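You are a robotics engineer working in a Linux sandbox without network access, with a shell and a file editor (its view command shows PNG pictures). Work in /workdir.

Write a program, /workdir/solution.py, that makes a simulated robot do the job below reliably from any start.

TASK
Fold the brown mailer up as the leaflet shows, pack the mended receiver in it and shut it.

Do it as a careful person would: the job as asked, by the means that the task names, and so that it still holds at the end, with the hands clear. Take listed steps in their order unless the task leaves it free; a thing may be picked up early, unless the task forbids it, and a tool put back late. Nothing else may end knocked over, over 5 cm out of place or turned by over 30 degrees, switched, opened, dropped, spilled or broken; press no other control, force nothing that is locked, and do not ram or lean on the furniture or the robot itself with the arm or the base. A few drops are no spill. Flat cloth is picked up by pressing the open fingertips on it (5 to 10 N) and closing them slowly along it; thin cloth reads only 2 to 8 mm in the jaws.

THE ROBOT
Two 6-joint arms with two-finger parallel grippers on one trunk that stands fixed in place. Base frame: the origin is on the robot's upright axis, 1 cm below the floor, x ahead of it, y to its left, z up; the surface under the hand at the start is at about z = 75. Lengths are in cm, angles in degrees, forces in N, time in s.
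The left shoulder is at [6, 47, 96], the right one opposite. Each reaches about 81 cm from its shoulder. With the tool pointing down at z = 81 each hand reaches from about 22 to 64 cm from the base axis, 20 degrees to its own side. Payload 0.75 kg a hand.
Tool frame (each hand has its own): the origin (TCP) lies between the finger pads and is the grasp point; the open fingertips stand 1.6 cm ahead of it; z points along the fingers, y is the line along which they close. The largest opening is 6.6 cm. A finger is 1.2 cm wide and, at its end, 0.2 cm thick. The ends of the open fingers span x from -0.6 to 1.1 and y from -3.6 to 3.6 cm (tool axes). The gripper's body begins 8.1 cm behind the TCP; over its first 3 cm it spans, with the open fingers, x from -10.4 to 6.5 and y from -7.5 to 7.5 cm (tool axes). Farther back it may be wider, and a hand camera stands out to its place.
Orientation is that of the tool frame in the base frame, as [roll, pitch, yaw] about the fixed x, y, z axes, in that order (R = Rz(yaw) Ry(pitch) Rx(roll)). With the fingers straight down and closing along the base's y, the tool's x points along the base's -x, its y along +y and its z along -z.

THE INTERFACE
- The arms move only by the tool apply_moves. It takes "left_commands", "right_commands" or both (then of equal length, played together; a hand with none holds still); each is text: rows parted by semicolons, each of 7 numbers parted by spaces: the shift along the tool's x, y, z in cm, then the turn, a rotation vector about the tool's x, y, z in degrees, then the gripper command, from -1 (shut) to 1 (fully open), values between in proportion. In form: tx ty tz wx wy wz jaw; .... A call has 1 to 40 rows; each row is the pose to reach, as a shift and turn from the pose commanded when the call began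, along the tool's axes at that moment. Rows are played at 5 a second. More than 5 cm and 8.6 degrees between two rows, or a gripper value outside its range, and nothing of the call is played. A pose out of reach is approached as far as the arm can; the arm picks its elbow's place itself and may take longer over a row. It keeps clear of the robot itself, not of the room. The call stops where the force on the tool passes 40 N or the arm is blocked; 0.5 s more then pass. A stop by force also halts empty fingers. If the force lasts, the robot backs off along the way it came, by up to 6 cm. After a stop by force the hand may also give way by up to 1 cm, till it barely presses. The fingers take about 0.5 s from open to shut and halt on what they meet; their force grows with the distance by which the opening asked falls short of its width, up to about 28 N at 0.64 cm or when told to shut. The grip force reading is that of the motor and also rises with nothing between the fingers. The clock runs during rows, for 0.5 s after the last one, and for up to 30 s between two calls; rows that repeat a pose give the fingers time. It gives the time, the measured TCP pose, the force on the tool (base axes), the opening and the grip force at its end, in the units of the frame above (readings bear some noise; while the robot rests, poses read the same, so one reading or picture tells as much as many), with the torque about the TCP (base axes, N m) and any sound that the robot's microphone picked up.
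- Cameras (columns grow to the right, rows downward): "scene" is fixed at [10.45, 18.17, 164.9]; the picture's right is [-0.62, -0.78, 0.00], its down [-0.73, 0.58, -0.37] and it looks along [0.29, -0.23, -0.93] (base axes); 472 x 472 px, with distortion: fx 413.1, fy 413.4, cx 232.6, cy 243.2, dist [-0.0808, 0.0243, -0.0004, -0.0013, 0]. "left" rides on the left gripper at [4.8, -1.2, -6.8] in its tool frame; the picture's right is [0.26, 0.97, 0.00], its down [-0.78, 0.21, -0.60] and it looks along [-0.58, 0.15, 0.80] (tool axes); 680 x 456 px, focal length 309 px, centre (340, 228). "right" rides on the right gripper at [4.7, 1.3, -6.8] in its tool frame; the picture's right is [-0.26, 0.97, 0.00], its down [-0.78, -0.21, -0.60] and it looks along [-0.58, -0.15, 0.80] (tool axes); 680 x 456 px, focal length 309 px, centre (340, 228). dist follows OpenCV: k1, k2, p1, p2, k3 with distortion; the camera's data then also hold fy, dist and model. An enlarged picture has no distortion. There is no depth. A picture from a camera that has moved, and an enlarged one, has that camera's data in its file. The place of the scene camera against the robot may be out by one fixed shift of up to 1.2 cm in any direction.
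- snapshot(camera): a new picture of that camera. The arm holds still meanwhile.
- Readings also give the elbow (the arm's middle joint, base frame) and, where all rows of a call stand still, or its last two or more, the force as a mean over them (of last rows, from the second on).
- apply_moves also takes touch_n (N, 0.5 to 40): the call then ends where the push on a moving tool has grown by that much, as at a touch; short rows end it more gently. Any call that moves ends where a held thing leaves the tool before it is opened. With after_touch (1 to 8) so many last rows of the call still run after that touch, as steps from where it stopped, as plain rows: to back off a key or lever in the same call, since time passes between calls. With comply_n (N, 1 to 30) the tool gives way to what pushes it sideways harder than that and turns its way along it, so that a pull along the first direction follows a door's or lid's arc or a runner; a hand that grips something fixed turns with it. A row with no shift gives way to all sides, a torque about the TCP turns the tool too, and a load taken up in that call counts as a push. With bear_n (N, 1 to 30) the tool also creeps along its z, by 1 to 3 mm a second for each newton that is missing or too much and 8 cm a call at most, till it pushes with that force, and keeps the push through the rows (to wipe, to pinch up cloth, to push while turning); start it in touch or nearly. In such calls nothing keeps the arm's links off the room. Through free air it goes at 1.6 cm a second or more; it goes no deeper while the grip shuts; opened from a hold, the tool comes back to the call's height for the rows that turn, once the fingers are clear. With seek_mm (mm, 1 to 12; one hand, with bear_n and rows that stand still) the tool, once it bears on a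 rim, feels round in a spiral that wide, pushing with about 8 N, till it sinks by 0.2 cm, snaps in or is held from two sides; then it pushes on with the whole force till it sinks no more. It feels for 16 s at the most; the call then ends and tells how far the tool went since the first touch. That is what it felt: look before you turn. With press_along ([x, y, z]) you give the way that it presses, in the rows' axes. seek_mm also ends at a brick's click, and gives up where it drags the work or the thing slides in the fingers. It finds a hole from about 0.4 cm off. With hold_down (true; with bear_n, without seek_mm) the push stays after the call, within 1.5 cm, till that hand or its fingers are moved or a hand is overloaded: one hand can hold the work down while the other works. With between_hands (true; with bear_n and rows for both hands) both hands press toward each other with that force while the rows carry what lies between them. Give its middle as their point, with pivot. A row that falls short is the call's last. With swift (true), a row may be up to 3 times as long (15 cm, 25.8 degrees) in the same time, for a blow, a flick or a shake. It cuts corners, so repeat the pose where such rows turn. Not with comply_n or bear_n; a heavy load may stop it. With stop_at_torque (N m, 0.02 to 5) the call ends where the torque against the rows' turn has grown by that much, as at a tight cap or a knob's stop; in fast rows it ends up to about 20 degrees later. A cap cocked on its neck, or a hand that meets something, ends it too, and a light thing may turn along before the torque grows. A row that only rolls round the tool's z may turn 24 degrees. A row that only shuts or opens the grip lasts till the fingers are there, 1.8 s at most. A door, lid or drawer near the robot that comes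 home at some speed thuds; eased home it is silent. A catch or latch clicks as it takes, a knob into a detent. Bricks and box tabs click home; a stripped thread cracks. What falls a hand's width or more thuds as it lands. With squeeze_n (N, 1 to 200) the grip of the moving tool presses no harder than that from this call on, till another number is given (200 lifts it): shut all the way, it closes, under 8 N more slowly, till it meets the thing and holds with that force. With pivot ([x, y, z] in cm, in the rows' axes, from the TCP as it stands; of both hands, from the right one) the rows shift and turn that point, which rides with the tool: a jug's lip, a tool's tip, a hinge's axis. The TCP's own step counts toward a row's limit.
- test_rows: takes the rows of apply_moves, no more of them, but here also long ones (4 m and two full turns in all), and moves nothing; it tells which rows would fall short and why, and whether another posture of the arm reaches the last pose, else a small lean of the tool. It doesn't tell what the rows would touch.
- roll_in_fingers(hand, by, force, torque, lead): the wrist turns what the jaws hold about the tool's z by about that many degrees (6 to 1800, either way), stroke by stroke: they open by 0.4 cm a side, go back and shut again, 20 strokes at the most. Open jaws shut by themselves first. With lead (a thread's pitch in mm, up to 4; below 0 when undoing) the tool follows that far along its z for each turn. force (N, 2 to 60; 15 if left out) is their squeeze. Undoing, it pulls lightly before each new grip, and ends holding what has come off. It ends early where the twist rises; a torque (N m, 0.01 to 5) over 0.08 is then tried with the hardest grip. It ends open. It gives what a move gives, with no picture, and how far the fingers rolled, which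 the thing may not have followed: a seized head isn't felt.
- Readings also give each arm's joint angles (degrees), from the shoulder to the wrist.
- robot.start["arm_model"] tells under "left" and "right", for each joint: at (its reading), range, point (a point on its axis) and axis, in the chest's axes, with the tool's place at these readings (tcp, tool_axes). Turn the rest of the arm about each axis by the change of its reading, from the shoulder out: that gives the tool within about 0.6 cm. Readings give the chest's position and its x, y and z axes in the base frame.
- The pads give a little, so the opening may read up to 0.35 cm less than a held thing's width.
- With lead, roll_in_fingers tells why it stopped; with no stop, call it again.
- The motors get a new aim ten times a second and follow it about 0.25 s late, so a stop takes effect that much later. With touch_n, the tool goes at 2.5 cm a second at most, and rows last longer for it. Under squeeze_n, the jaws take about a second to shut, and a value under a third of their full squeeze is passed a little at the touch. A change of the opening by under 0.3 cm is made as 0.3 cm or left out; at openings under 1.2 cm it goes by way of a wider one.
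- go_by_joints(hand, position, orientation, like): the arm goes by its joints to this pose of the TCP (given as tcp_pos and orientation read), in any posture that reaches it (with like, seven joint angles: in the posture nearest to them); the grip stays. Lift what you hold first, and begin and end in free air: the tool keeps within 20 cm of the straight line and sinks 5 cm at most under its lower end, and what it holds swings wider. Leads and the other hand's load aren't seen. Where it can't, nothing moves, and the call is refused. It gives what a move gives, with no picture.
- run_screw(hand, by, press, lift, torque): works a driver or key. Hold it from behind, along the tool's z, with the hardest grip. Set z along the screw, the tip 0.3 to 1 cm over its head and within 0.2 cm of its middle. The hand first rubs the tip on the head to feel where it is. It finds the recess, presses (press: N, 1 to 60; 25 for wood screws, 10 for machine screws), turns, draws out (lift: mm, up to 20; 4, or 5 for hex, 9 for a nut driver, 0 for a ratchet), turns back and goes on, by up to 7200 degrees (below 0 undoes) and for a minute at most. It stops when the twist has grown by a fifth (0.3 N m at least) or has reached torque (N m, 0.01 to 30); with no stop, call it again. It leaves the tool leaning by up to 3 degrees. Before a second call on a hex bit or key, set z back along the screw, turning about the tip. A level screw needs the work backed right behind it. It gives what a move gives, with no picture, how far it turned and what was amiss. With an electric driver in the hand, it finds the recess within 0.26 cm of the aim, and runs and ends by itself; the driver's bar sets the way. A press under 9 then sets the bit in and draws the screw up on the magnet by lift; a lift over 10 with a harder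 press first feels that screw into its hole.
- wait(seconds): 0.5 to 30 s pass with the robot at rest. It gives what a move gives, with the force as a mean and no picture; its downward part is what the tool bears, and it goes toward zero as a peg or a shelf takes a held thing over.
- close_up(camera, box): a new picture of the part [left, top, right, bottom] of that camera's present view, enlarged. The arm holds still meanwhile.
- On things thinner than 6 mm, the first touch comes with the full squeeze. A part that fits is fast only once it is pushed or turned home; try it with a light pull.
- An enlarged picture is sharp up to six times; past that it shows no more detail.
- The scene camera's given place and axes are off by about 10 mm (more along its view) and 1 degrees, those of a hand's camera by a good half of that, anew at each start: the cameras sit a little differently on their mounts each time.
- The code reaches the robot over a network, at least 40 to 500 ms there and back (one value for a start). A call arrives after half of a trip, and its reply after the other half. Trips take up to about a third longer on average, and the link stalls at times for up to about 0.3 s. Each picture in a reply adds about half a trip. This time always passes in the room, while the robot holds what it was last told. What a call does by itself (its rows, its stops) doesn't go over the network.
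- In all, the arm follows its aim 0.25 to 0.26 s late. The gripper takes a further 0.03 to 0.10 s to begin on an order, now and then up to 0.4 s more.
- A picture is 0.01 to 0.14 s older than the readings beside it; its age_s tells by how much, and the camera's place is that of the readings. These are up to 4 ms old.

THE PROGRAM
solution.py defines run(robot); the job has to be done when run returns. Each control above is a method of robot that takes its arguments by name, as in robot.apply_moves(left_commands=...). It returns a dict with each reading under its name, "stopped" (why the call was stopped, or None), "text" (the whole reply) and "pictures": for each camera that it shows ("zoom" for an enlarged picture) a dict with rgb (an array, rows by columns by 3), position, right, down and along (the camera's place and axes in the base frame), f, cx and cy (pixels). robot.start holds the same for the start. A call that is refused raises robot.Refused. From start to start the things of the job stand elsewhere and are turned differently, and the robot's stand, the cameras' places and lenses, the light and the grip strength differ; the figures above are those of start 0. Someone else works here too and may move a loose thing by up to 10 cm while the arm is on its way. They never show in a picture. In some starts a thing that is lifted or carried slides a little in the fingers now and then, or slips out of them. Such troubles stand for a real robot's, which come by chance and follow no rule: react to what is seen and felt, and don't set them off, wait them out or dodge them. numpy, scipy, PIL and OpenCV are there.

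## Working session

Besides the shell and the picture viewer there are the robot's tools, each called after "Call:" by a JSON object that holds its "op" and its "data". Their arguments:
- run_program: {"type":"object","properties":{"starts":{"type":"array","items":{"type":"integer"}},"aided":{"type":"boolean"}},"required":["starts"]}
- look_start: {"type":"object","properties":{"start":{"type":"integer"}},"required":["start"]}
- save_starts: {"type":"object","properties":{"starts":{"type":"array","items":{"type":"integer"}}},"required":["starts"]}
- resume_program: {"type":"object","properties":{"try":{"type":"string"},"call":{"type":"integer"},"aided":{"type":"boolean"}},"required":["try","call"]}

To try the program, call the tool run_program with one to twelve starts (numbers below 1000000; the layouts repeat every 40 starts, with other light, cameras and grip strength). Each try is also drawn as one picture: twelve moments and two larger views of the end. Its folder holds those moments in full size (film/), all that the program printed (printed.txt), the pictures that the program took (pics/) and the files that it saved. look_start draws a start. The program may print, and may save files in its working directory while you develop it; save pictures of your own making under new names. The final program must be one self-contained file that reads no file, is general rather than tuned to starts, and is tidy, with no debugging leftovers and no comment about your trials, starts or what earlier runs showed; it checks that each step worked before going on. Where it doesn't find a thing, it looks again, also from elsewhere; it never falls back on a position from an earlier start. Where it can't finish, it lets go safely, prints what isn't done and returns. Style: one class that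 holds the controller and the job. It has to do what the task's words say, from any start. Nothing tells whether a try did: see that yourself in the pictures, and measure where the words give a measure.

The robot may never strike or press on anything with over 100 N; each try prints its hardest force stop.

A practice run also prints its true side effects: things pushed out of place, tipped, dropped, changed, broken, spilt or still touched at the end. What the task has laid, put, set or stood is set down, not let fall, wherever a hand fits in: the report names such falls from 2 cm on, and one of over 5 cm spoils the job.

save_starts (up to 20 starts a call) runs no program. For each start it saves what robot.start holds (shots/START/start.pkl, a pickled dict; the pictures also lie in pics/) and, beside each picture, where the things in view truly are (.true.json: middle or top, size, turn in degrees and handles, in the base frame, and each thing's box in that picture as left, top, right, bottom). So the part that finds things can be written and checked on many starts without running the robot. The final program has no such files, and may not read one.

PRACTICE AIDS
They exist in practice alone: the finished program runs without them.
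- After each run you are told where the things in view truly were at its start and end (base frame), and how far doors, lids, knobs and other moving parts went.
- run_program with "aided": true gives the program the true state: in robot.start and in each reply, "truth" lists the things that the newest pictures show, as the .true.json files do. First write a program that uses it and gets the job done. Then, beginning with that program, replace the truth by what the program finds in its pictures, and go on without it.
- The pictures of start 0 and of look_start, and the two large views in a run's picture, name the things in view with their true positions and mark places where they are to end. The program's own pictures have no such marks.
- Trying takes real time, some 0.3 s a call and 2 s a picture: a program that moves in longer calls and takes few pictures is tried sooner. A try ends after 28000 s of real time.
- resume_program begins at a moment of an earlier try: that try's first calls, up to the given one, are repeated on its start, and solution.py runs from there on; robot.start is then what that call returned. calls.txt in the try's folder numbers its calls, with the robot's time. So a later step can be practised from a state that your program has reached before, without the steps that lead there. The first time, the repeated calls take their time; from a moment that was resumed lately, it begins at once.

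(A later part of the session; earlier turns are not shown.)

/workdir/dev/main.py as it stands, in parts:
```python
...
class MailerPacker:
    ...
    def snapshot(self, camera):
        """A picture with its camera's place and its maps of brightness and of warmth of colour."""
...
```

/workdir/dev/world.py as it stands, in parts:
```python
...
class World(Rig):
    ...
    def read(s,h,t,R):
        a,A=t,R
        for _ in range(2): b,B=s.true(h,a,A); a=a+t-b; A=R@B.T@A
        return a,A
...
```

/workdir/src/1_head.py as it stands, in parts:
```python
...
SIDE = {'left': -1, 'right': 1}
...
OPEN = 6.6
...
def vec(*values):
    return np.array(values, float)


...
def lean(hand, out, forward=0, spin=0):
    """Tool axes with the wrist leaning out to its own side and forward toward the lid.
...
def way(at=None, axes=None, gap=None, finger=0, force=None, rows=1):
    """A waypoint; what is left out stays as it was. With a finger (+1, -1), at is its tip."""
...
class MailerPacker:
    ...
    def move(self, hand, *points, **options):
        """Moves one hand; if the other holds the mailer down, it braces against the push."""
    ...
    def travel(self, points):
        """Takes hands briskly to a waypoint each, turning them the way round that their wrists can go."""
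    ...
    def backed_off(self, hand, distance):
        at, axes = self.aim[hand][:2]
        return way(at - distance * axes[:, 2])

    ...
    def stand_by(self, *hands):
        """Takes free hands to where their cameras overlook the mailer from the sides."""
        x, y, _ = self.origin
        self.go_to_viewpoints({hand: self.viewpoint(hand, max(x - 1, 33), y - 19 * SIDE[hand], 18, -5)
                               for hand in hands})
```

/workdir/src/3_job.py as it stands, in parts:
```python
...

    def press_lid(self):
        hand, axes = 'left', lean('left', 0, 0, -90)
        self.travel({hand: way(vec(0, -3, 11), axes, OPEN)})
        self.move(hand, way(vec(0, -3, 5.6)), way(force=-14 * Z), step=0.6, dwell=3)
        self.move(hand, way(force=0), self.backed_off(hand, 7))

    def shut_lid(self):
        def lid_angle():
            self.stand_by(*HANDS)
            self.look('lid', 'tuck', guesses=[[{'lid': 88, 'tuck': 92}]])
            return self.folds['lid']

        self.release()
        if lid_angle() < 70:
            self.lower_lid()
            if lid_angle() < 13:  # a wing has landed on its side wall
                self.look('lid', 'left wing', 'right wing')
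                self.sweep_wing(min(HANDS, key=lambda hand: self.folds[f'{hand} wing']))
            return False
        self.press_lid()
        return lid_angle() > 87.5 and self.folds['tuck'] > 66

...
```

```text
truly, at the end (base frame, cm): brown mailer left wall top middle [37.4, 11.4, 80.0], turned to 94.8 degrees (shut 90.0, open 0.0); brown mailer right wall top middle [37.3, -4.7, 80.0], turned to 89.9 degrees (shut 90.0, open 0.0); brown mailer left outer wall middle [37.4, 11.7, 77.4], turned to 89.5 degrees (shut 90.0, open 0.0); brown mailer right outer wall middle [37.3, -5.0, 77.4], turned to 89.5 degrees (shut 90.0, open 0.0); brown mailer left lid wing middle [37.5, 10.6, 77.9], turned to 88.8 degrees (shut 90.0, open 0.0); brown mailer right lid wing middle [37.4, -3.9, 77.9], turned to 88.8 degrees (shut 90.0, open 0.0); brown mailer left inner wall middle [37.4, 11.0, 77.4], turned to 84.4 degrees (shut 90.0, open 0.0); brown mailer right inner wall middle [37.3, -4.3, 77.5], turned to 89.4 degrees (shut 90.0, open 0.0); brown mailer lid middle [37.4, 3.4, 79.8], turned to 91.4 degrees (shut 90.0, open 0.0); brown mailer front wall middle [32.2, 3.4, 77.3], turned to 89.3 degrees (shut 90.0, open 0.0); brown mailer tuck flap middle [32.5, 3.4, 77.3], turned to 88.1 degrees (shut 90.0, open 0.0); brown mailer back wall middle [42.5, 3.3, 77.4], turned to 91.2 degrees (shut 90.0, open 0.0); racing wheel middle [34.4, -43.9, 78.2], turned -2.0 degrees; racing wheel middle [42.8, -44.2, 78.2], turned -2.0 degrees; wheel board middle [38.4, -47.5, 75.2], turned -92.0 degrees; leaflet middle [75.1, -0.1, 87.8], turned -91.0 degrees
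truly, parts that move: brown mailer left outer wall turns from 90 (shut) to 0 (open) degrees: -0 at the start, -0 to 90.5 on the way, 89.5 at the end; brown mailer left wall top turns from 90 (shut) to 0 (open) degrees: -0 at the start, -0 to 98.4 on the way, 94.8 at the end; brown mailer left inner wall turns from 90 (shut) to 0 (open) degrees: -0 at the start, -0 to 108.8 on the way, 84.4 at the end; brown mailer left back ear turns from 90 (shut) to 0 (open) degrees: 0 at the start, -26.8 to 151.6 on the way, 89.4 at the end; brown mailer left front ear turns from 90 (shut) to 0 (open) degrees: -0 at the start, -27.9 to 152.7 on the way, 89.4 at the end; brown mailer back wall turns from 90 (shut) to 0 (open) degrees: -0 at the start, -0 to 147.4 on the way, 91.2 at the end; brown mailer left lid wing turns from 90 (shut) to 0 (open) degrees: 0 at the start, -15.5 to 144.5 on the way, 88.8 at the end; brown mailer front wall turns from 90 (shut) to 0 (open) degrees: 0 at the start, 0 to 146.6 on the way, 89.3 at the end
The receiver is packed and the mailer is shut.

start 218: the program ran to its end; ended at 1105 s after 388 calls; force stops 0; side effects: none; picture: runs/127_start218/film.png
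truly, at the start (base frame, cm): brown mailer middle [26.7, 5.7, 73.9], turned -82.0 degrees; mended receiver middle [33.2, -16.9, 75.0], turned 178.0 degrees; brown mailer inside top [27.1, 5.8, 74.1], turned -82.0 degrees; brown mailer right inner wall middle [29.2, -11.0, 73.9], turned to -0.0 degrees (shut 90.0, open 0.0); brown mailer right wall top middle [28.7, -8.1, 73.9], turned to -0.0 degrees (shut 90.0, open 0.0); brown mailer right back ear middle [35.8, -3.3, 73.9], turned to 0.0 degrees (shut 90.0, open 0.0); brown mailer left lid wing middle [40.8, 17.0, 73.9], turned to 0.0 degrees (shut 90.0, open 0.0); brown mailer right outer wall middle [28.3, -5.1, 73.9], turned to -0.0 degrees (shut 90.0, open 0.0); brown mailer right lid wing middle [43.4, -1.1, 73.9], turned to 0.0 degrees (shut 90.0, open 0.0); brown mailer left back ear middle [32.9, 17.0, 73.9], turned to 0.0 degrees (shut 90.0, open 0.0); racing wheel middle [35.0, -35.9, 77.4], turned -4.0 degrees; brown mailer lid middle [42.0, 8.0, 73.9], turned to -0.0 degrees (shut 90.0, open 0.0); brown mailer tuck flap middle [49.2, 9.0, 73.9], turned to -0.0 degrees (shut 90.0, open 0.0); racing wheel middle [26.6, -35.4, 77.4], turned -4.0 degrees; brown mailer right front ear middle [20.6, -5.5, 73.9], turned to -0.0 degrees (shut 90.0, open 0.0); brown mailer left wall top middle [24.7, 19.6, 73.9], turned to -0.0 degrees (shut 90.0, open 0.0)
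truly, at the end (base frame, cm): brown mailer left wall top middle [37.3, 11.4, 79.3], turned to 85.9 degrees (shut 90.0, open 0.0); brown mailer right wall top middle [37.1, -4.6, 79.2], turned to 94.4 degrees (shut 90.0, open 0.0); brown mailer right outer wall middle [37.1, -5.0, 76.6], turned to 89.5 degrees (shut 90.0, open 0.0); brown mailer left outer wall middle [37.3, 11.7, 76.6], turned to 89.5 degrees (shut 90.0, open 0.0); brown mailer right lid wing middle [37.2, -3.9, 77.1], turned to 88.8 degrees (shut 90.0, open 0.0); brown mailer left lid wing middle [37.3, 10.6, 77.1], turned to 88.8 degrees (shut 90.0, open 0.0); brown mailer left inner wall middle [37.3, 11.0, 76.7], turned to 93.3 degrees (shut 90.0, open 0.0); brown mailer right inner wall middle [37.1, -4.3, 76.6], turned to 84.8 degrees (shut 90.0, open 0.0); brown mailer lid middle [37.2, 3.4, 79.0], turned to 91.5 degrees (shut 90.0, open 0.0); brown mailer front wall middle [32.0, 3.4, 76.6], turned to 89.3 degrees (shut 90.0, open 0.0); brown mailer tuck flap middle [32.3, 3.4, 76.5], turned to 88.0 degrees (shut 90.0, open 0.0); brown mailer back wall middle [42.3, 3.3, 76.6], turned to 91.2 degrees (shut 90.0, open 0.0); racing wheel middle [35.0, -35.9, 77.4], turned -4.0 degrees; racing wheel middle [26.6, -35.4, 77.4], turned -4.0 degrees; car battery middle [47.6, -35.9, 74.9], turned -94.0 degrees; wheel board middle [30.5, -39.0, 74.4], turned -94.0 degrees
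truly, parts that move: brown mailer right inner wall turns from 90 (shut) to 0 (open) degrees: -0 at the start, -0 to 108.9 on the way, 84.8 at the end; brown mailer right wall top turns from 90 (shut) to 0 (open) degrees: -0 at the start, -0.6 to 98.3 on the way, 94.4 at the end; brown mailer right back ear turns from 90 (shut) to 0 (open) degrees: 0 at the start, -30.3 to 153 on the way, 89.4 at the end; brown mailer left lid wing turns from 90 (shut) to 0 (open) degrees: 0 at the start, -16.3 to 144.5 on the way, 88.8 at the end; brown mailer right outer wall turns from 90 (shut) to 0 (open) degrees: -0 at the start, -0 to 90.2 on the way, 89.5 at the end; brown mailer right lid wing turns from 90 (shut) to 0 (open) degrees: 0 at the start, 0 to 150.4 on the way, 88.8 at the end; brown mailer left back ear turns from 90 (shut) to 0 (open) degrees: 0 at the start, -30.3 to 152 on the way, 89.4 at the end; brown mailer lid turns from 90 (shut) to 0 (open) degrees: -0 at the start, -1.6 to 91.5 on the way, 91.5 at the end
putting the receiver aside: the receiver is no longer where it was
The receiver is packed and the mailer is shut.

start 222: the program ran to its end; ended at 1079 s after 382 calls; force stops 0; side effects: none; picture: runs/127_start222/film.png
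truly, at the start (base frame, cm): brown mailer middle [29.6, -5.8, 75.0], turned -72.0 degrees; mended receiver middle [43.2, -19.3, 76.0], turned -158.0 degrees; brown mailer inside top [30.0, -5.7, 75.1], turned -72.0 degrees; brown mailer left outer wall middle [26.3, 4.6, 75.0], turned to -0.0 degrees (shut 90.0, open 0.0); brown mailer left wall top middle [25.4, 7.5, 75.0], turned to -0.0 degrees (shut 90.0, open 0.0); brown mailer right inner wall middle [34.8, -21.9, 75.0], turned to -0.0 degrees (shut 90.0, open 0.0); brown mailer left inner wall middle [24.5, 10.2, 75.0], turned to -0.0 degrees (shut 90.0, open 0.0); brown mailer left back ear middle [33.8, 6.2, 75.0], turned to 0.0 degrees (shut 90.0, open 0.0); brown mailer right wall top middle [33.9, -19.2, 75.0], turned to -0.0 degrees (shut 90.0, open 0.0); brown mailer right outer wall middle [33.0, -16.3, 75.0], turned to -0.0 degrees (shut 90.0, open 0.0); brown mailer left front ear middle [19.2, 1.6, 75.0], turned to -0.0 degrees (shut 90.0, open 0.0); brown mailer right front ear middle [25.4, -17.9, 75.0], turned to -0.0 degrees (shut 90.0, open 0.0); brown mailer right back ear middle [40.0, -13.2, 75.0], turned to 0.0 degrees (shut 90.0, open 0.0); brown mailer back wall middle [37.1, -3.5, 75.0], turned to -0.0 degrees (shut 90.0, open 0.0); brown mailer left lid wing middle [41.6, 7.6, 75.0], turned to 0.0 degrees (shut 90.0, open 0.0); brown mailer front wall middle [22.2, -8.2, 75.0], turned to 0.0 degrees (shut 90.0, open 0.0)
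truly, at the end (base frame, cm): brown mailer right wall top middle [37.3, -4.5, 80.3], turned to 94.4 degrees (shut 90.0, open 0.0); brown mailer left wall top middle [37.3, 11.6, 80.3], turned to 94.8 degrees (shut 90.0, open 0.0); brown mailer right outer wall middle [37.3, -4.8, 77.7], turned to 89.5 degrees (shut 90.0, open 0.0); brown mailer right lid wing middle [37.4, -3.7, 78.2], turned to 88.8 degrees (shut 90.0, open 0.0); brown mailer left outer wall middle [37.3, 11.9, 77.7], turned to 89.5 degrees (shut 90.0, open 0.0); brown mailer right inner wall middle [37.3, -4.1, 77.7], turned to 84.8 degrees (shut 90.0, open 0.0); brown mailer left lid wing middle [37.4, 10.8, 78.2], turned to 88.8 degrees (shut 90.0, open 0.0); brown mailer left inner wall middle [37.3, 11.2, 77.7], turned to 84.4 degrees (shut 90.0, open 0.0); brown mailer lid middle [37.4, 3.5, 80.1], turned to 91.5 degrees (shut 90.0, open 0.0); brown mailer front wall middle [32.1, 3.5, 77.6], turned to 89.3 degrees (shut 90.0, open 0.0); brown mailer tuck flap middle [32.4, 3.5, 77.5], turned to 88.0 degrees (shut 90.0, open 0.0); brown mailer back wall middle [42.4, 3.5, 77.7], turned to 91.2 degrees (shut 90.0, open 0.0); racing wheel middle [35.0, -46.6, 78.4], turned -2.0 degrees; leaflet middle [68.3, -1.8, 88.1], turned -92.0 degrees; racing wheel middle [26.6, -46.2, 78.4], turned -2.0 degrees; car battery middle [47.6, -46.3, 75.9], turned -92.0 degrees
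truly, parts that move: brown mailer left outer wall turns from 90 (shut) to 0 (open) degrees: -0 at the start, -0 to 90.4 on the way, 89.5 at the end; brown mailer left wall top turns from 90 (shut) to 0 (open) degrees: -0 at the start, -0 to 98.2 on the way, 94.8 at the end; brown mailer right inner wall turns from 90 (shut) to 0 (open) degrees: -0 at the start, -0 to 109.2 on the way, 84.8 at the end; brown mailer left inner wall turns from 90 (shut) to 0 (open) degrees: -0 at the start, -0 to 108.8 on the way, 84.4 at the end; brown mailer left back ear turns from 90 (shut) to 0 (open) degrees: 0 at the start, -28.4 to 152.7 on the way, 89.4 at the end; brown mailer right wall top turns from 90 (shut) to 0 (open) degrees: -0 at the start, -0.5 to 98.1 on the way, 94.4 at the end; brown mailer right outer wall turns from 90 (shut) to 0 (open) degrees: -0 at the start, -0 to 90.5 on the way, 89.5 at the end; brown mailer left front ear turns from 90 (shut) to 0 (open) degrees: -0 at the start, -40.3 to 153.2 on the way, 89.4 at the end
creasing the tuck flap: the tuck flap is not in the fingers
The receiver is packed and the mailer is shut.

start 227: the program ran to its end; ended at 934 s after 339 calls; force stops 0; side effects: none; picture: runs/127_start227/film.png
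truly, at the start (base frame, cm): brown mailer middle [31.2, 7.4, 74.9], turned -76.0 degrees; mended receiver middle [43.7, -12.5, 75.9], turned 113.0 degrees; brown mailer inside top [31.6, 7.5, 75.0], turned -76.0 degrees; brown mailer right inner wall middle [35.3, -9.0, 74.9], turned to -0.0 degrees (shut 90.0, open 0.0); brown mailer right wall top middle [34.6, -6.2, 74.9], turned to -0.0 degrees (shut 90.0, open 0.0); racing wheel middle [33.9, -29.3, 78.3], turned -1.0 degrees; brown mailer right outer wall middle [33.9, -3.3, 74.9], turned to -0.0 degrees (shut 90.0, open 0.0); brown mailer right front ear middle [26.2, -4.4, 74.9], turned to -0.0 degrees (shut 90.0, open 0.0); racing wheel middle [42.3, -29.5, 78.3], turned -1.0 degrees; brown mailer left back ear middle [36.1, 19.1, 74.9], turned to 0.0 degrees (shut 90.0, open 0.0); brown mailer right back ear middle [41.1, -0.7, 74.9], turned to 0.0 degrees (shut 90.0, open 0.0); brown mailer left outer wall middle [28.5, 18.0, 74.9], turned to -0.0 degrees (shut 90.0, open 0.0); brown mailer left wall top middle [27.8, 20.9, 74.9], turned to -0.0 degrees (shut 90.0, open 0.0); brown mailer left lid wing middle [44.0, 20.0, 74.9], turned to 0.0 degrees (shut 90.0, open 0.0); brown mailer left inner wall middle [27.1, 23.7, 74.9], turned to -0.0 degrees (shut 90.0, open 0.0); racing wheel middle [33.8, -36.1, 78.3], turned 179.0 degrees
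truly, at the end (base frame, cm): brown mailer left wall top middle [37.1, 13.6, 80.2], turned to 79.7 degrees (shut 90.0, open 0.0); brown mailer right wall top middle [37.2, -2.5, 80.2], turned to 92.1 degrees (shut 90.0, open 0.0); brown mailer right outer wall middle [37.2, -2.8, 77.6], turned to 89.5 degrees (shut 90.0, open 0.0); brown mailer left outer wall middle [37.1, 13.9, 77.6], turned to 89.6 degrees (shut 90.0, open 0.0); brown mailer right lid wing middle [37.2, -1.7, 78.0], turned to 88.8 degrees (shut 90.0, open 0.0); brown mailer left lid wing middle [37.2, 12.8, 78.0], turned to 88.8 degrees (shut 90.0, open 0.0); brown mailer left inner wall middle [37.1, 13.2, 77.7], turned to 99.4 degrees (shut 90.0, open 0.0); brown mailer right inner wall middle [37.2, -2.1, 77.6], turned to 87.1 degrees (shut 90.0, open 0.0); racing wheel middle [33.9, -29.3, 78.3], turned -1.0 degrees; brown mailer lid middle [37.2, 5.6, 79.9], turned to 91.5 degrees (shut 90.0, open 0.0); racing wheel middle [42.3, -29.5, 78.3], turned -1.0 degrees; brown mailer front wall middle [32.0, 5.5, 77.5], turned to 89.3 degrees (shut 90.0, open 0.0); brown mailer tuck flap middle [32.3, 5.5, 77.4], turned to 88.0 degrees (shut 90.0, open 0.0); brown mailer back wall middle [42.2, 5.6, 77.5], turned to 91.2 degrees (shut 90.0, open 0.0); wheel board middle [38.0, -32.8, 75.3], turned -91.0 degrees; racing wheel middle [33.8, -36.1, 78.3], turned 179.0 degrees
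truly, parts that move: brown mailer right inner wall turns from 90 (shut) to 0 (open) degrees: -0 at the start, -0 to 108.8 on the way, 87.1 at the end; brown mailer right wall top turns from 90 (shut) to 0 (open) degrees: -0 at the start, -0.5 to 98.1 on the way, 92.1 at the end; brown mailer right outer wall turns from 90 (shut) to 0 (open) degrees: -0 at the start, -0 to 90.2 on the way, 89.5 at the end; brown mailer right front ear turns from 90 (shut) to 0 (open) degrees: -0 at the start, -41.7 to 152.7 on the way, 89.4 at the end; brown mailer left back ear turns from 90 (shut) to 0 (open) degrees: 0 at the start, -31.2 to 148.3 on the way, 89.5 at the end; brown mailer right back ear turns from 90 (shut) to 0 (open) degrees: 0 at the start, -31.2 to 154.3 on the way, 89.4 at the end; brown mailer left outer wall turns from 90 (shut) to 0 (open) degrees: -0 at the start, -0 to 90 on the way, 89.6 at the end; brown mailer left wall top turns from 90 (shut) to 0 (open) degrees: -0 at the start, -0 to 93.8 on the way, 79.7 at the end
The receiver is packed and the mailer is shut.

start 231: the program ran to its end; ended at 1146 s after 385 calls; force stops 0; side effects: none; picture: runs/127_start231/film.png
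truly, at the start (base frame, cm): brown mailer middle [33.9, 15.2, 73.8], turned -105.0 degrees; mended receiver middle [45.6, -10.4, 74.8], turned 73.0 degrees; brown mailer inside top [34.3, 15.1, 73.9], turned -105.0 degrees; brown mailer right inner wall middle [29.6, -1.2, 73.8], turned to -0.0 degrees (shut 90.0, open 0.0); brown mailer right wall top middle [30.3, 1.6, 73.8], turned to -0.0 degrees (shut 90.0, open 0.0); brown mailer right back ear middle [38.7, 3.3, 73.8], turned to 0.0 degrees (shut 90.0, open 0.0); brown mailer right outer wall middle [31.1, 4.5, 73.8], turned to -0.0 degrees (shut 90.0, open 0.0); brown mailer left inner wall middle [38.2, 31.5, 73.8], turned to -0.0 degrees (shut 90.0, open 0.0); brown mailer left wall top middle [37.4, 28.7, 73.8], turned to -0.0 degrees (shut 90.0, open 0.0); brown mailer left outer wall middle [36.7, 25.8, 73.8], turned to -0.0 degrees (shut 90.0, open 0.0); brown mailer right lid wing middle [46.6, 2.4, 73.8], turned to 0.0 degrees (shut 90.0, open 0.0); brown mailer left front ear middle [29.1, 27.0, 73.8], turned to -0.0 degrees (shut 90.0, open 0.0); brown mailer left back ear middle [43.9, 23.1, 73.8], turned to 0.0 degrees (shut 90.0, open 0.0); brown mailer right front ear middle [23.9, 7.2, 73.8], turned to -0.0 degrees (shut 90.0, open 0.0); brown mailer back wall middle [41.4, 13.2, 73.8], turned to -0.0 degrees (shut 90.0, open 0.0); brown mailer left lid wing middle [51.2, 20.1, 73.8], turned to 0.0 degrees (shut 90.0, open 0.0)
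truly, at the end (base frame, cm): brown mailer right wall top middle [38.0, -4.3, 79.1], turned to 84.2 degrees (shut 90.0, open 0.0); brown mailer left wall top middle [37.8, 11.8, 79.1], turned to 91.2 degrees (shut 90.0, open 0.0); brown mailer right outer wall middle [38.0, -4.6, 76.4], turned to 89.5 degrees (shut 90.0, open 0.0); brown mailer left outer wall middle [37.8, 12.1, 76.4], turned to 89.5 degrees (shut 90.0, open 0.0); brown mailer right lid wing middle [38.1, -3.5, 76.9], turned to 88.8 degrees (shut 90.0, open 0.0); brown mailer right inner wall middle [38.0, -3.9, 76.6], turned to 95.0 degrees (shut 90.0, open 0.0); brown mailer left lid wing middle [37.9, 11.0, 76.9], turned to 88.8 degrees (shut 90.0, open 0.0); brown mailer left inner wall middle [37.9, 11.4, 76.5], turned to 88.0 degrees (shut 90.0, open 0.0); brown mailer lid middle [38.0, 3.7, 78.8], turned to 91.5 degrees (shut 90.0, open 0.0); brown mailer front wall middle [32.8, 3.7, 76.4], turned to 89.3 degrees (shut 90.0, open 0.0); brown mailer tuck flap middle [33.1, 3.7, 76.3], turned to 88.0 degrees (shut 90.0, open 0.0); brown mailer back wall middle [43.0, 3.8, 76.4], turned to 91.2 degrees (shut 90.0, open 0.0); racing wheel middle [32.8, -35.6, 77.2], turned -4.0 degrees; racing wheel middle [41.2, -36.1, 77.2], turned -4.0 degrees; wheel board middle [36.7, -39.2, 74.2], turned -94.0 degrees; racing wheel middle [32.4, -42.4, 77.2], turned 176.0 degrees
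truly, parts that move: brown mailer right inner wall turns from 90 (shut) to 0 (open) degrees: -0 at the start, -0 to 113.4 on the way, 95 at the end; brown mailer right wall top turns from 90 (shut) to 0 (open) degrees: -0 at the start, -0.5 to 98.3 on the way, 84.2 at the end; brown mailer right back ear turns from 90 (shut) to 0 (open) degrees: 0 at the start, -27.8 to 149.9 on the way, 89.4 at the end; brown mailer right outer wall turns from 90 (shut) to 0 (open) degrees: -0 at the start, -0 to 90.4 on the way, 89.5 at the end; brown mailer left inner wall turns from 90 (shut) to 0 (open) degrees: -0 at the start, -0 to 109.2 on the way, 88 at the end; brown mailer left wall top turns from 90 (shut) to 0 (open) degrees: -0 at the start, -0 to 98.4 on the way, 91.2 at the end; brown mailer left outer wall turns from 90 (shut) to 0 (open) degrees: -0 at the start, -0.1 to 90.2 on the way, 89.5 at the end; brown mailer right lid wing turns from 90 (shut) to 0 (open) degrees: 0 at the start, 0 to 145.2 on the way, 88.8 at the end
The receiver is packed and the mailer is shut.

start 236: the program ran to its end; ended at 1144 s after 391 calls; force stops 0; side effects: none; picture: runs/127_start236/film.png
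truly, at the start (base frame, cm): brown mailer middle [33.0, -4.8, 73.8], turned -61.0 degrees; mended receiver middle [31.1, -33.4, 74.9], turned 8.0 degrees; brown mailer inside top [33.4, -4.6, 74.0], turned -61.0 degrees; brown mailer back wall middle [39.9, -1.0, 73.8], turned to -0.0 degrees (shut 90.0, open 0.0); brown mailer left back ear middle [34.8, 7.9, 73.8], turned to 0.0 degrees (shut 90.0, open 0.0); brown mailer left outer wall middle [27.7, 4.9, 73.8], turned to -0.0 degrees (shut 90.0, open 0.0); brown mailer left wall top middle [26.3, 7.5, 73.8], turned to -0.0 degrees (shut 90.0, open 0.0); brown mailer left lid wing middle [42.3, 10.7, 73.8], turned to 0.0 degrees (shut 90.0, open 0.0); brown mailer lid middle [46.6, 2.7, 73.8], turned to -0.0 degrees (shut 90.0, open 0.0); brown mailer left inner wall middle [24.9, 10.0, 73.8], turned to -0.0 degrees (shut 90.0, open 0.0); racing wheel middle [37.0, -45.1, 77.3], turned -3.0 degrees; brown mailer left front ear middle [21.4, 0.5, 73.8], turned to -0.0 degrees (shut 90.0, open 0.0); brown mailer front wall middle [26.2, -8.5, 73.8], turned to 0.0 degrees (shut 90.0, open 0.0); racing wheel middle [28.6, -44.7, 77.3], turned -3.0 degrees; brown mailer right back ear middle [44.7, -10.1, 73.8], turned to 0.0 degrees (shut 90.0, open 0.0); brown mailer right outer wall middle [38.3, -14.4, 73.8], turned to -0.0 degrees (shut 90.0, open 0.0)
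truly, at the end (base frame, cm): brown mailer right wall top middle [37.4, -4.0, 79.1], turned to 90.2 degrees (shut 90.0, open 0.0); brown mailer left wall top middle [37.0, 12.0, 79.1], turned to 88.5 degrees (shut 90.0, open 0.0); brown mailer right outer wall middle [37.4, -4.4, 76.5], turned to 89.5 degrees (shut 90.0, open 0.0); brown mailer left outer wall middle [37.0, 12.3, 76.5], turned to 89.5 degrees (shut 90.0, open 0.0); brown mailer right lid wing middle [37.4, -3.3, 77.0], turned to 88.8 degrees (shut 90.0, open 0.0); brown mailer left lid wing middle [37.1, 11.2, 77.0], turned to 88.8 degrees (shut 90.0, open 0.0); brown mailer right inner wall middle [37.4, -3.7, 76.5], turned to 89.0 degrees (shut 90.0, open 0.0); brown mailer left inner wall middle [37.0, 11.6, 76.6], turned to 90.7 degrees (shut 90.0, open 0.0); brown mailer lid middle [37.2, 4.0, 78.9], turned to 91.5 degrees (shut 90.0, open 0.0); brown mailer front wall middle [32.0, 3.9, 76.4], turned to 89.3 degrees (shut 90.0, open 0.0); brown mailer tuck flap middle [32.3, 3.9, 76.4], turned to 88.0 degrees (shut 90.0, open 0.0); brown mailer back wall middle [42.3, 4.1, 76.5], turned to 91.2 degrees (shut 90.0, open 0.0); racing wheel middle [37.0, -45.1, 77.3], turned -3.0 degrees; car battery middle [49.6, -45.0, 74.8], turned -93.0 degrees; leaflet middle [70.9, -0.7, 86.9], turned -93.0 degrees; wheel board middle [32.5, -48.3, 74.3], turned -93.0 degrees
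truly, parts that move: brown mailer back wall turns from 90 (shut) to 0 (open) degrees: -0 at the start, -0 to 141.8 on the way, 91.2 at the end; brown mailer left back ear turns from 90 (shut) to 0 (open) degrees: 0 at the start, -30.5 to 151.5 on the way, 89.4 at the end; brown mailer left outer wall turns from 90 (shut) to 0 (open) degrees: -0 at the start, -0 to 90.4 on the way, 89.5 at the end; brown mailer left wall top turns from 90 (shut) to 0 (open) degrees: -0 at the start, -0 to 98.3 on the way, 88.5 at the end; brown mailer left lid wing turns from 90 (shut) to 0 (open) degrees: 0 at the start, -17.1 to 144.1 on the way, 88.8 at the end; brown mailer lid turns from 90 (shut) to 0 (open) degrees: -0 at the start, -0 to 91.5 on the way, 91.5 at the end; brown mailer left inner wall turns from 90 (shut) to 0 (open) degrees: -0 at the start, -0 to 111.3 on the way, 90.7 at the end; brown mailer left front ear turns from 90 (shut) to 0 (open) degrees: -0 at the start, -44.6 to 142.9 on the way, 89.4 at the end
The receiver is packed and the mailer is shut.

start 239: the program ran to its end; ended at 1031 s after 380 calls; force stops 0; side effects: none; picture: runs/127_start239/film.png
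truly, at the start (base frame, cm): brown mailer middle [29.7, 3.2, 73.2], turned -62.0 degrees; mended receiver middle [25.8, -26.8, 74.3], turned 46.0 degrees; brown mailer inside top [30.0, 3.4, 73.4], turned -62.0 degrees; brown mailer lid middle [43.3, 10.4, 73.2], turned to -0.0 degrees (shut 90.0, open 0.0); brown mailer back wall middle [36.6, 6.9, 73.2], turned to -0.0 degrees (shut 90.0, open 0.0); brown mailer right lid wing middle [47.7, 2.4, 73.2], turned to 0.0 degrees (shut 90.0, open 0.0); brown mailer right back ear middle [41.3, -2.2, 73.2], turned to 0.0 degrees (shut 90.0, open 0.0); brown mailer tuck flap middle [49.8, 13.8, 73.2], turned to -0.0 degrees (shut 90.0, open 0.0); brown mailer left lid wing middle [39.1, 18.5, 73.2], turned to 0.0 degrees (shut 90.0, open 0.0); brown mailer left back ear middle [31.7, 15.8, 73.2], turned to 0.0 degrees (shut 90.0, open 0.0); brown mailer right outer wall middle [34.8, -6.5, 73.2], turned to -0.0 degrees (shut 90.0, open 0.0); brown mailer right wall top middle [36.2, -9.1, 73.2], turned to -0.0 degrees (shut 90.0, open 0.0); brown mailer left outer wall middle [24.5, 12.9, 73.2], turned to -0.0 degrees (shut 90.0, open 0.0); brown mailer right inner wall middle [37.6, -11.7, 73.2], turned to -0.0 degrees (shut 90.0, open 0.0); brown mailer front wall middle [22.8, -0.4, 73.2], turned to 0.0 degrees (shut 90.0, open 0.0); brown mailer left wall top middle [23.1, 15.6, 73.2], turned to -0.0 degrees (shut 90.0, open 0.0)
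truly, at the end (base frame, cm): brown mailer right wall top middle [37.8, -4.6, 78.5], turned to 94.5 degrees (shut 90.0, open 0.0); brown mailer left wall top middle [37.4, 11.4, 78.5], turned to 92.0 degrees (shut 90.0, open 0.0); brown mailer right outer wall middle [37.8, -5.0, 75.9], turned to 89.5 degrees (shut 90.0, open 0.0); brown mailer left outer wall middle [37.4, 11.7, 75.9], turned to 89.5 degrees (shut 90.0, open 0.0); brown mailer right lid wing middle [37.9, -3.9, 76.4], turned to 88.8 degrees (shut 90.0, open 0.0); brown mailer left lid wing middle [37.5, 10.6, 76.4], turned to 88.8 degrees (shut 90.0, open 0.0); brown mailer right inner wall middle [37.8, -4.3, 75.9], turned to 84.7 degrees (shut 90.0, open 0.0); brown mailer left inner wall middle [37.4, 11.0, 75.9], turned to 87.2 degrees (shut 90.0, open 0.0); brown mailer lid middle [37.7, 3.4, 78.3], turned to 91.5 degrees (shut 90.0, open 0.0); brown mailer front wall middle [32.5, 3.3, 75.8], turned to 89.3 degrees (shut 90.0, open 0.0); brown mailer tuck flap middle [32.8, 3.3, 75.8], turned to 88.0 degrees (shut 90.0, open 0.0); brown mailer back wall middle [42.7, 3.5, 75.9], turned to 91.2 degrees (shut 90.0, open 0.0); racing wheel middle [35.8, -46.8, 76.7], turned -4.0 degrees; leaflet middle [71.0, -2.9, 86.3], turned -95.0 degrees; car battery middle [48.4, -46.9, 74.2], turned -94.0 degrees; wheel board middle [31.3, -49.9, 73.7], turned -94.0 degrees
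truly, parts that move: brown mailer lid turns from 90 (shut) to 0 (open) degrees: -0 at the start, -3.4 to 91.5 on the way, 91.5 at the end; brown mailer back wall turns from 90 (shut) to 0 (open) degrees: -0 at the start, -0 to 148.3 on the way, 91.2 at the end; brown mailer right lid wing turns from 90 (shut) to 0 (open) degrees: 0 at the start, 0 to 149.6 on the way, 88.8 at the end; brown mailer right back ear turns from 90 (shut) to 0 (open) degrees: 0 at the start, -27.9 to 153.8 on the way, 89.4 at the end; brown mailer tuck flap turns from 90 (shut) to 0 (open) degrees: -0 at the start, -0 to 124 on the way, 88 at the end; brown mailer left lid wing turns from 90 (shut) to 0 (open) degrees: 0 at the start, -14.5 to 144.1 on the way, 88.8 at the end; brown mailer left back ear turns from 90 (shut) to 0 (open) degrees: 0 at the start, -27.9 to 151.6 on the way, 89.4 at the end; brown mailer right outer wall turns from 90 (shut) to 0 (open) degrees: -0 at the start, -0 to 90.4 on the way, 89.5 at the end
The receiver is packed and the mailer is shut.
```

```bash
cd /workdir && cp solution.py dev/final_run127.py && sed -n 1106,1160p solution.py && sed -n 1324,1428p solution.py && cat > solution.py <<'EOF'
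import numpy as np
from scipy.spatial.transform import Rotation as R
def run(robot):
    def show(tag, reply):
        snap = robot.snapshot(camera='left')
        t = {x['name']: x for x in snap['truth']}
        print(tag, reply['left_tcp_pos'], reply['left_contact_force'], [t[k]['now'] for k in t if 'left wall top' in k or 'left inner' in k or 'left outer' in k], 'click' in reply['text'])
    r = robot.go_by_joints(hand='left', position=[37.1, 13.5, 88], orientation=[180, 0, 90])
    show('above', r)
    r = robot.apply_moves(left_commands='0 0 2 0 0 0 1;0 0 4 0 0 0 1;0 0 4 0 0 0 1')
    show('near', r)
    for i in range(8):
        r = robot.apply_moves(left_commands='0 0 0.5 0 0 0 1;0 0 0.5 0 0 0 1;0 0 0.5 0 0 0 1')
        show(i, r)
        if r['left_contact_force'][2] > 22: break
    r = robot.apply_moves(left_commands='0 0 -2 0 0 0 1;0 0 -5 0 0 0 1;0 0 -8 0 0 0 1')
    show('up', r)
    r = robot.wait(seconds=10)
    show('later', r)
EOF
```

```text
    # ---------------------------------------------------------------- holding the mailer

    def hold_down(self, hand, at, axes, force, gap):
        """Presses the mailer on the table with the fingertips."""
        self.move(hand, way(at + Z - 7 * axes[:, 2], axes, gap), way(at + 0.7 * Z), step=3)
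        self.move(hand, way(at), way(force=-force * Z), step=0.3)
        self.holder = hand

    def front_pinch(self, hand):
        """Where a hand holds the front wall: higher once the side walls stand, and leaning off the trunk."""
        u, height, out = (3.7, 3.4, 35) if min(self.latch_proofs.values()) >= 3 else (3.2, 2.4, 31)
        self.folds['front'] = np.interp(self.origin[0], (30.8, 32.5), (100, 90))
        tilt = turn(U, 90 - self.folds['front'])
        return tilt @ vec(SIDE[hand] * u, 0, height) - 5.3 * V, tilt @ lean(hand, out)

    def hold_front(self, hand, force=8):
        """Pinches the front wall, sets it upright and presses the mailer down by it."""
        if self.holder == hand:
            return
        self.release()
        self.look('front')
        angle = self.folds['front']
        at, axes = self.front_pinch(hand)
        stray = np.radians(angle - self.folds['front'])
        entry, gap = at + 1.5 * stray * V, min(3.3 + 6 * abs(stray), OPEN)
        self.move(hand, way(vec(15 * SIDE[hand], -5.3, 11), axes, gap), way(entry - 7 * axes[:, 2]), step=3)
        self.move(hand, way(entry), step=1)
        self.move(hand, way(at, gap=0, rows=5), way(force=-force * Z), dwell=2)
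        self.holder = hand
        self.check_pinch(hand, 'the front wall')

    def check_pinch(self, hand, panel):
        if self.gap(hand) < CARD / 3:
            raise RuntimeError(f'{panel} is not in the fingers')

    def release(self):
        """Takes the holding hand off the mailer."""
        hand, self.holder = self.holder, None
        if hand:
            self.move(hand, way(force=0), way(gap=3.6, rows=3),
                      self.backed_off(hand, 8), step=2)
            self.withdraw(hand)

    def withdraw(self, hand):
        """Takes a hand that is clear of the card out sideways, and up to stand by."""
        u, v, height = self.aim[hand][0]
        self.move(hand, way(vec(SIDE[hand] * max(abs(u), 18), min(v, 6), max(height, 11))), step=3, dwell=0)
        self.stand_by(hand)

    def carry(self, x, y):
        """Slides the mailer by its front wall to a place square to the robot."""
        force = self.aim[self.holder][3]
        if np.hypot(x - self.origin[0], y - self.origin[1]) > 0.8 or abs(self.yaw - SQUARE) > 4:
            self.move(self.holder, way(force=0))
            self.reframe(x, y, SQUARE)
        return False

    @staticmethod
    def astride(hand, inner, outer, forward=0, force=0):
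        """The fingertips at two places, each given by its distance out from the middle and its height."""
        (out, height), (across, rise) = np.add(outer, inner) / 2, np.subtract(outer, inner)
        axes = turn(U, -forward) @ lean(hand, np.degrees(np.arctan2(-rise, across)), 0, -90)
        return way(vec(SIDE[hand] * out, -2, height), axes, np.hypot(across, rise), force=force)

    def raise_side_wall(self, hand):
        """Gets under the side flap while the holder tips the box, and bends it over the ears."""
        side, holder = SIDE[hand], OTHER[hand]

        def behind(hinge, angle, radius, out, gap, push):
            along, normal = radial(side * U, angle), radial(side * U, angle + 90)
            return way(vec(side * 8.31, -2, hinge) + radius * along - 0.25 * normal,
                       lean(hand, out, 0, -90), gap, side, push * normal)

        def rising(angle, radius=None):
            return behind(0.15, angle, radius or np.interp(angle, (5, 30), (10.3, 8.7)), 53,
                          np.interp(angle, (25, 75), (0, 4.6)), crease_moment(11.4, angle) / 9)

        self.move(hand, way(vec(20.5 * side, -2, 9), lean(hand, 53, 0, -90), 0), rising(4, 12.5), step=2)
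        at, axes, _, force = self.aim[holder]
        tilt = turn(U, -13)
        self.move(holder, way(force=0), way(5.15 * V + tilt @ (at - 5.15 * V), tilt @ axes))
        self.move(hand, rising(4.5), rising(14), step=0.6)
        self.move(holder, way(at, axes), way(force=force))
        self.move(hand, *map(rising, (30, 45, 60, 75, 92)), step=0.8, dwell=0)
        self.move(hand, *(behind(5.5, a, 3.7, np.interp(a, (92, 165), (55, 38)), 5.6, 3) for a in (120, 145, 165)),
                  step=0.5, dwell=0)

    def roll_side_wall(self, hand, curl):
        """Stands the outer wall up with one finger and rolls the inner wall down with the other."""
        def rolling(angle):
            cosine, sine = np.cos(np.radians(angle)), np.sin(np.radians(angle))
            hinge = vec(7.64, np.interp(angle, (195, 240), (5.4, 5.6)))
            inner = hinge + 3.1 * vec(cosine, sine) + 0.15 * vec(sine, -cosine)
            return self.astride(hand, inner, (8.45, 2.3), np.interp(angle, (190, 240), (0, -20)), -3 * cosine ** 2 * Z)

        if self.folds['back'] < 85 and self.folds[f'{OTHER[hand]} outer'] < 80:
            self.erect_back_wall(hand)
        if curl < 80:
            self.raise_side_wall(hand)
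        else:
            self.move(hand, way(vec(18 * SIDE[hand], 0, 12)), self.astride(hand, (11.5, 10.5), (15.5, 5.7)),
                      self.astride(hand, (8.2, 7.3), (12.2, 2.5)), step=2)
            self.move(hand, self.astride(hand, (6, 7), (10, 2.4)), self.astride(hand, (4.5, 6), (8.45, 2.3)), step=0.6)
        self.move(hand, *map(rolling, range(180, 241, 15)), step=0.4, swing=4)

    def latch_side_wall(self, hand):
        """Pinches both walls together and presses the tab home."""
        side = SIDE[hand]

        def rocked(out):
            return turn(U, 20) @ lean(hand, out, 0, -90)

        def pinch(out, width, gap=0, height=2.3, force=2):
            return way(vec(side * (8.47 - width / 2), -2, height + width / 2 * np.sin(np.radians(out))),
                       rocked(out), gap, force=-force * Z)

        for _ in range(4):
            # Rocking outward lifts the inner finger, which helps the tab over the floor.
            self.move(hand, pinch(-5, 2.3, 2.3), swing=4)
            self.move(hand, pinch(-5, 1.9), way(rows=3), pinch(9, 1.3), swing=2, dwell=2, squeeze_n=12)
            if self.gap(hand) < 1.3:
                break
        self.move(hand, pinch(-2, 1), pinch(-2, 1, 0, 1.7, 16), swing=2, dwell=2)
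        self.move(hand, pinch(0, 1, 0, 2, 3), way(gap=2.3, force=0, rows=3),
                  way(vec(side * 7.9, -3, 7.2), rocked(8)), squeeze_n=200)
        self.move(hand, way(vec(side * 7.85, -1.5, 7.2), rocked(6)), way(gap=0.33, rows=3), step=2.5)
        self.move(hand, way(vec(side * 7.85, -1.5, 5.7)), way(force=-15 * Z), step=0.4, dwell=3)
        self.move(hand, way(force=0), way(vec(side * 9, -2, 9)), way(vec(side * 18, -2, 10)), step=2.5)

    def fold_side_walls(self, *hands):
        """A wall counts as latched when it looks it and has clicked, or has been pressed home thrice."""
        names = {hand: [f'{hand} {name}' for name in ('outer', 'top', 'inner')] for hand in hands}
        shapes = [[dict(zip(names[hand], shape)) for shape in SIDE_WALL_SHAPES] for hand in hands]
        self.look('back', 'lid', guesses=shapes)
        for hand in hands:
            outer, top, inner = (self.folds[name] for name in names[hand])
            upright = outer > 72 and top + inner > 150
            if upright and self.latch_proofs[hand] >= 3:
                self.folds.update(zip(names[hand], SIDE_WALL_SHAPES[-1]))
                self.folds.update(dict.fromkeys(('front', 'back', f'{hand} front ear', f'{hand} back ear'), 90))
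                continue
            self.hold_front(OTHER[hand])
            self.carry(*(35.7, self.working_y()) if hand == 'right' else (38, self.working_y(26)))
            ears = {} if top + inner > 80 else {f'{hand} {wall} ear': wall for wall in ('back', 'front')}
            self.look(*ears)
            if not all(self.folds[ear] > 68 or self.fold_ear(hand, wall) for ear, wall in ears.items()):
                return False
            if upright:
                self.move(hand, way(vec(18 * SIDE[hand], -2, 11)), self.astride(hand, (6, 8), (9.5, 8), -20), step=2.5)
            else:
                self.latch_proofs[hand] = 0
                self.roll_side_wall(hand, top + inner)
            self.clicked = False
            self.latch_side_wall(hand)
            self.latch_proofs[hand] += 3 if self.clicked else 1
            self.stand_by(hand)
            self.release()
            return False
        return True
```

Call:
{"op": "resume_program", "data": {"try": "127_start227", "call": 339, "aided": true}}

```text
start 227: the program ran to its end; ended at 956 s after 20 calls; force stops 0; side effects: none; picture: runs/128_start227/film.png
truly, at the start (base frame, cm): brown mailer middle [31.2, 7.4, 74.9], turned -76.0 degrees; mended receiver middle [43.7, -12.5, 75.9], turned 113.0 degrees; brown mailer inside top [31.6, 7.5, 75.0], turned -76.0 degrees; brown mailer right inner wall middle [35.3, -9.0, 74.9], turned to -0.0 degrees (shut 90.0, open 0.0); brown mailer right wall top middle [34.6, -6.2, 74.9], turned to -0.0 degrees (shut 90.0, open 0.0); racing wheel middle [33.9, -29.3, 78.3], turned -1.0 degrees; brown mailer right outer wall middle [33.9, -3.3, 74.9], turned to -0.0 degrees (shut 90.0, open 0.0); brown mailer right front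 ear middle [26.2, -4.4, 74.9], turned to -0.0 degrees (shut 90.0, open 0.0); racing wheel middle [42.3, -29.5, 78.3], turned -1.0 degrees; brown mailer left back ear middle [36.1, 19.1, 74.9], turned to 0.0 degrees (shut 90.0, open 0.0); brown mailer right back ear middle [41.1, -0.7, 74.9], turned to 0.0 degrees (shut 90.0, open 0.0); brown mailer left outer wall middle [28.5, 18.0, 74.9], turned to -0.0 degrees (shut 90.0, open 0.0); brown mailer left wall top middle [27.8, 20.9, 74.9], turned to -0.0 degrees (shut 90.0, open 0.0); brown mailer left lid wing middle [44.0, 20.0, 74.9], turned to 0.0 degrees (shut 90.0, open 0.0); brown mailer left inner wall middle [27.1, 23.7, 74.9], turned to -0.0 degrees (shut 90.0, open 0.0); racing wheel middle [33.8, -36.1, 78.3], turned 179.0 degrees
truly, at the end (base frame, cm): brown mailer left wall top middle [37.2, 13.5, 80.2], turned to 91.5 degrees (shut 90.0, open 0.0); brown mailer left lid wing middle [37.2, 12.7, 78.0], turned to 88.8 degrees (shut 90.0, open 0.0); brown mailer left inner wall middle [37.2, 13.1, 77.6], turned to 87.7 degrees (shut 90.0, open 0.0); brown mailer left outer wall middle [37.2, 13.9, 77.6], turned to 89.5 degrees (shut 90.0, open 0.0); brown mailer lid middle [37.2, 5.5, 80.0], turned to 91.5 degrees (shut 90.0, open 0.0); brown mailer tuck flap middle [32.3, 5.5, 77.4], turned to 88.0 degrees (shut 90.0, open 0.0); brown mailer front wall middle [32.0, 5.5, 77.5], turned to 89.3 degrees (shut 90.0, open 0.0); brown mailer back wall middle [42.3, 5.5, 77.5], turned to 91.1 degrees (shut 90.0, open 0.0); brown mailer right wall top middle [37.2, -2.5, 80.2], turned to 92.1 degrees (shut 90.0, open 0.0); brown mailer right lid wing middle [37.2, -1.7, 78.0], turned to 88.8 degrees (shut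 90.0, open 0.0); brown mailer right inner wall middle [37.2, -2.1, 77.6], turned to 87.1 degrees (shut 90.0, open 0.0); brown mailer right outer wall middle [37.2, -2.8, 77.6], turned to 89.5 degrees (shut 90.0, open 0.0); racing wheel middle [33.9, -29.3, 78.3], turned -1.0 degrees; racing wheel middle [42.3, -29.5, 78.3], turned -1.0 degrees; wheel board middle [38.0, -32.8, 75.3], turned -91.0 degrees; racing wheel middle [33.8, -36.1, 78.3], turned 179.0 degrees
truly, parts that move: brown mailer right inner wall turns from 90 (shut) to 0 (open) degrees: -0 at the start, -0 to 108.8 on the way, 87.1 at the end; brown mailer right wall top turns from 90 (shut) to 0 (open) degrees: -0 at the start, -0.5 to 98.1 on the way, 92.1 at the end; brown mailer right outer wall turns from 90 (shut) to 0 (open) degrees: -0 at the start, -0 to 90.2 on the way, 89.5 at the end; brown mailer right front ear turns from 90 (shut) to 0 (open) degrees: -0 at the start, -41.7 to 152.7 on the way, 89.4 at the end; brown mailer left back ear turns from 90 (shut) to 0 (open) degrees: 0 at the start, -31.2 to 148.3 on the way, 89.4 at the end; brown mailer right back ear turns from 90 (shut) to 0 (open) degrees: 0 at the start, -31.2 to 154.3 on the way, 89.4 at the end; brown mailer left outer wall turns from 90 (shut) to 0 (open) degrees: -0 at the start, -0 to 90.6 on the way, 89.5 at the end; brown mailer left wall top turns from 90 (shut) to 0 (open) degrees: -0 at the start, -0 to 93.8 on the way, 91.5 at the end
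above [36.67, 13.95, 87.42] [-4.3, 5.1, 0.9] [79.7, 99.4, 89.6] False
near [36.94, 13.62, 83.75] [0.5, -1.1, 3.8] [79.7, 99.4, 89.6] False
0 [37.03, 13.61, 83.26] [0.7, -0.2, 2.4] [79.7, 99.4, 89.6] False
1 [36.98, 13.6, 82.65] [-0.1, 0.0, 2.5] [79.7, 99.4, 89.6] False
2 [36.98, 13.65, 82.23] [0.6, -0.3, 4.0] [79.7, 99.4, 89.6] False
3 [36.96, 13.53, 82.18] [-3.5, 2.1, 11.9] [82.1, 97.1, 90.5] False
4 [36.97, 13.49, 82.14] [-3.2, 2.4, 20.7] [89.2, 90.1, 90.5] False
5 [37.03, 13.43, 82.11] [-5.7, 6.2, 28.9] [91.5, 87.7, 90.6] False
up [36.69, 14.05, 87.01] [1.5, -0.3, -3.8] [91.5, 87.7, 89.5] False
later [36.72, 14.01, 87.13] [0.0, -1.3, -4.7] [91.5, 87.7, 89.5] False
```

```bash
cd /workdir && grep -n -A6 "^def lean" src/1_head.py && grep -n "^SIDE" src/1_head.py && python3 - <<'EOF'
p='src/3_job.py'
s=open(p).read()
old=s[s.index("    def press_lid(self):"):s.index("    def shut_lid(self):")]
new='''    def press_home(self):
        """Presses the lid in, then levels each side wall's top; the second fingertip keeps the box from tipping."""
        for hand, u, v, spin in (('left', 0, -3, -90), ('left', 6, 0, -30), ('right', 6, 0, -30)):
            at = vec(SIDE[hand] * u, v, 5.6)
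            self.travel({hand: way(at + 5.4 * Z, lean(hand, 0, 0, spin), OPEN)})
            self.move(hand, way(at), way(force=-14 * Z), step=0.6, dwell=3)
            self.move(hand, way(force=0), self.backed_off(hand, 7))
            self.stand_by(hand)

'''
s=s.replace(old,new).replace("self.press_lid()","self.press_home()")
open(p,'w').write(s)
EOF
./build && diff dev/final_run127.py solution.py; python3 -m py_compile solution.py && md5sum solution.py && awk 'length>120' solution.py
```

```text
76:def lean(hand, out, forward=0, spin=0):
77-    """Tool axes with the wrist leaning out to its own side and forward toward the lid.
78-
79-    At spin 0 the jaws close along v and the camera is on the hand's own side; at -90 they
80-    close along u and the camera is on the robot's side.
81-    """
82-    side = SIDE[hand]
19:SIDE = {'left': -1, 'right': 1}
44:SIDE_WALL_SHAPES = ((0, 0, 0), (18, 0, 0), (35, 0, 0), (40, 15, 15), (40, 30, 35), (47, 52, 64), (65, 60, 70),
1522,1526c1522,1529
<     def press_lid(self):
<         hand, axes = 'left', lean('left', 0, 0, -90)
<         self.travel({hand: way(vec(0, -3, 11), axes, OPEN)})
<         self.move(hand, way(vec(0, -3, 5.6)), way(force=-14 * Z), step=0.6, dwell=3)
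<         self.move(hand, way(force=0), self.backed_off(hand, 7))
---
>     def press_home(self):
>         """Presses the lid in, then levels each side wall's top; the second fingertip keeps the box from tipping."""
>         for hand, u, v, spin in (('left', 0, -3, -90), ('left', 6, 0, -30), ('right', 6, 0, -30)):
>             at = vec(SIDE[hand] * u, v, 5.6)
>             self.travel({hand: way(at + 5.4 * Z, lean(hand, 0, 0, spin), OPEN)})
>             self.move(hand, way(at), way(force=-14 * Z), step=0.6, dwell=3)
>             self.move(hand, way(force=0), self.backed_off(hand, 7))
>             self.stand_by(hand)
1541c1544
<         self.press_lid()
---
>         self.press_home()
671845bb5fb4869b3d1789258447ceef  solution.py
```

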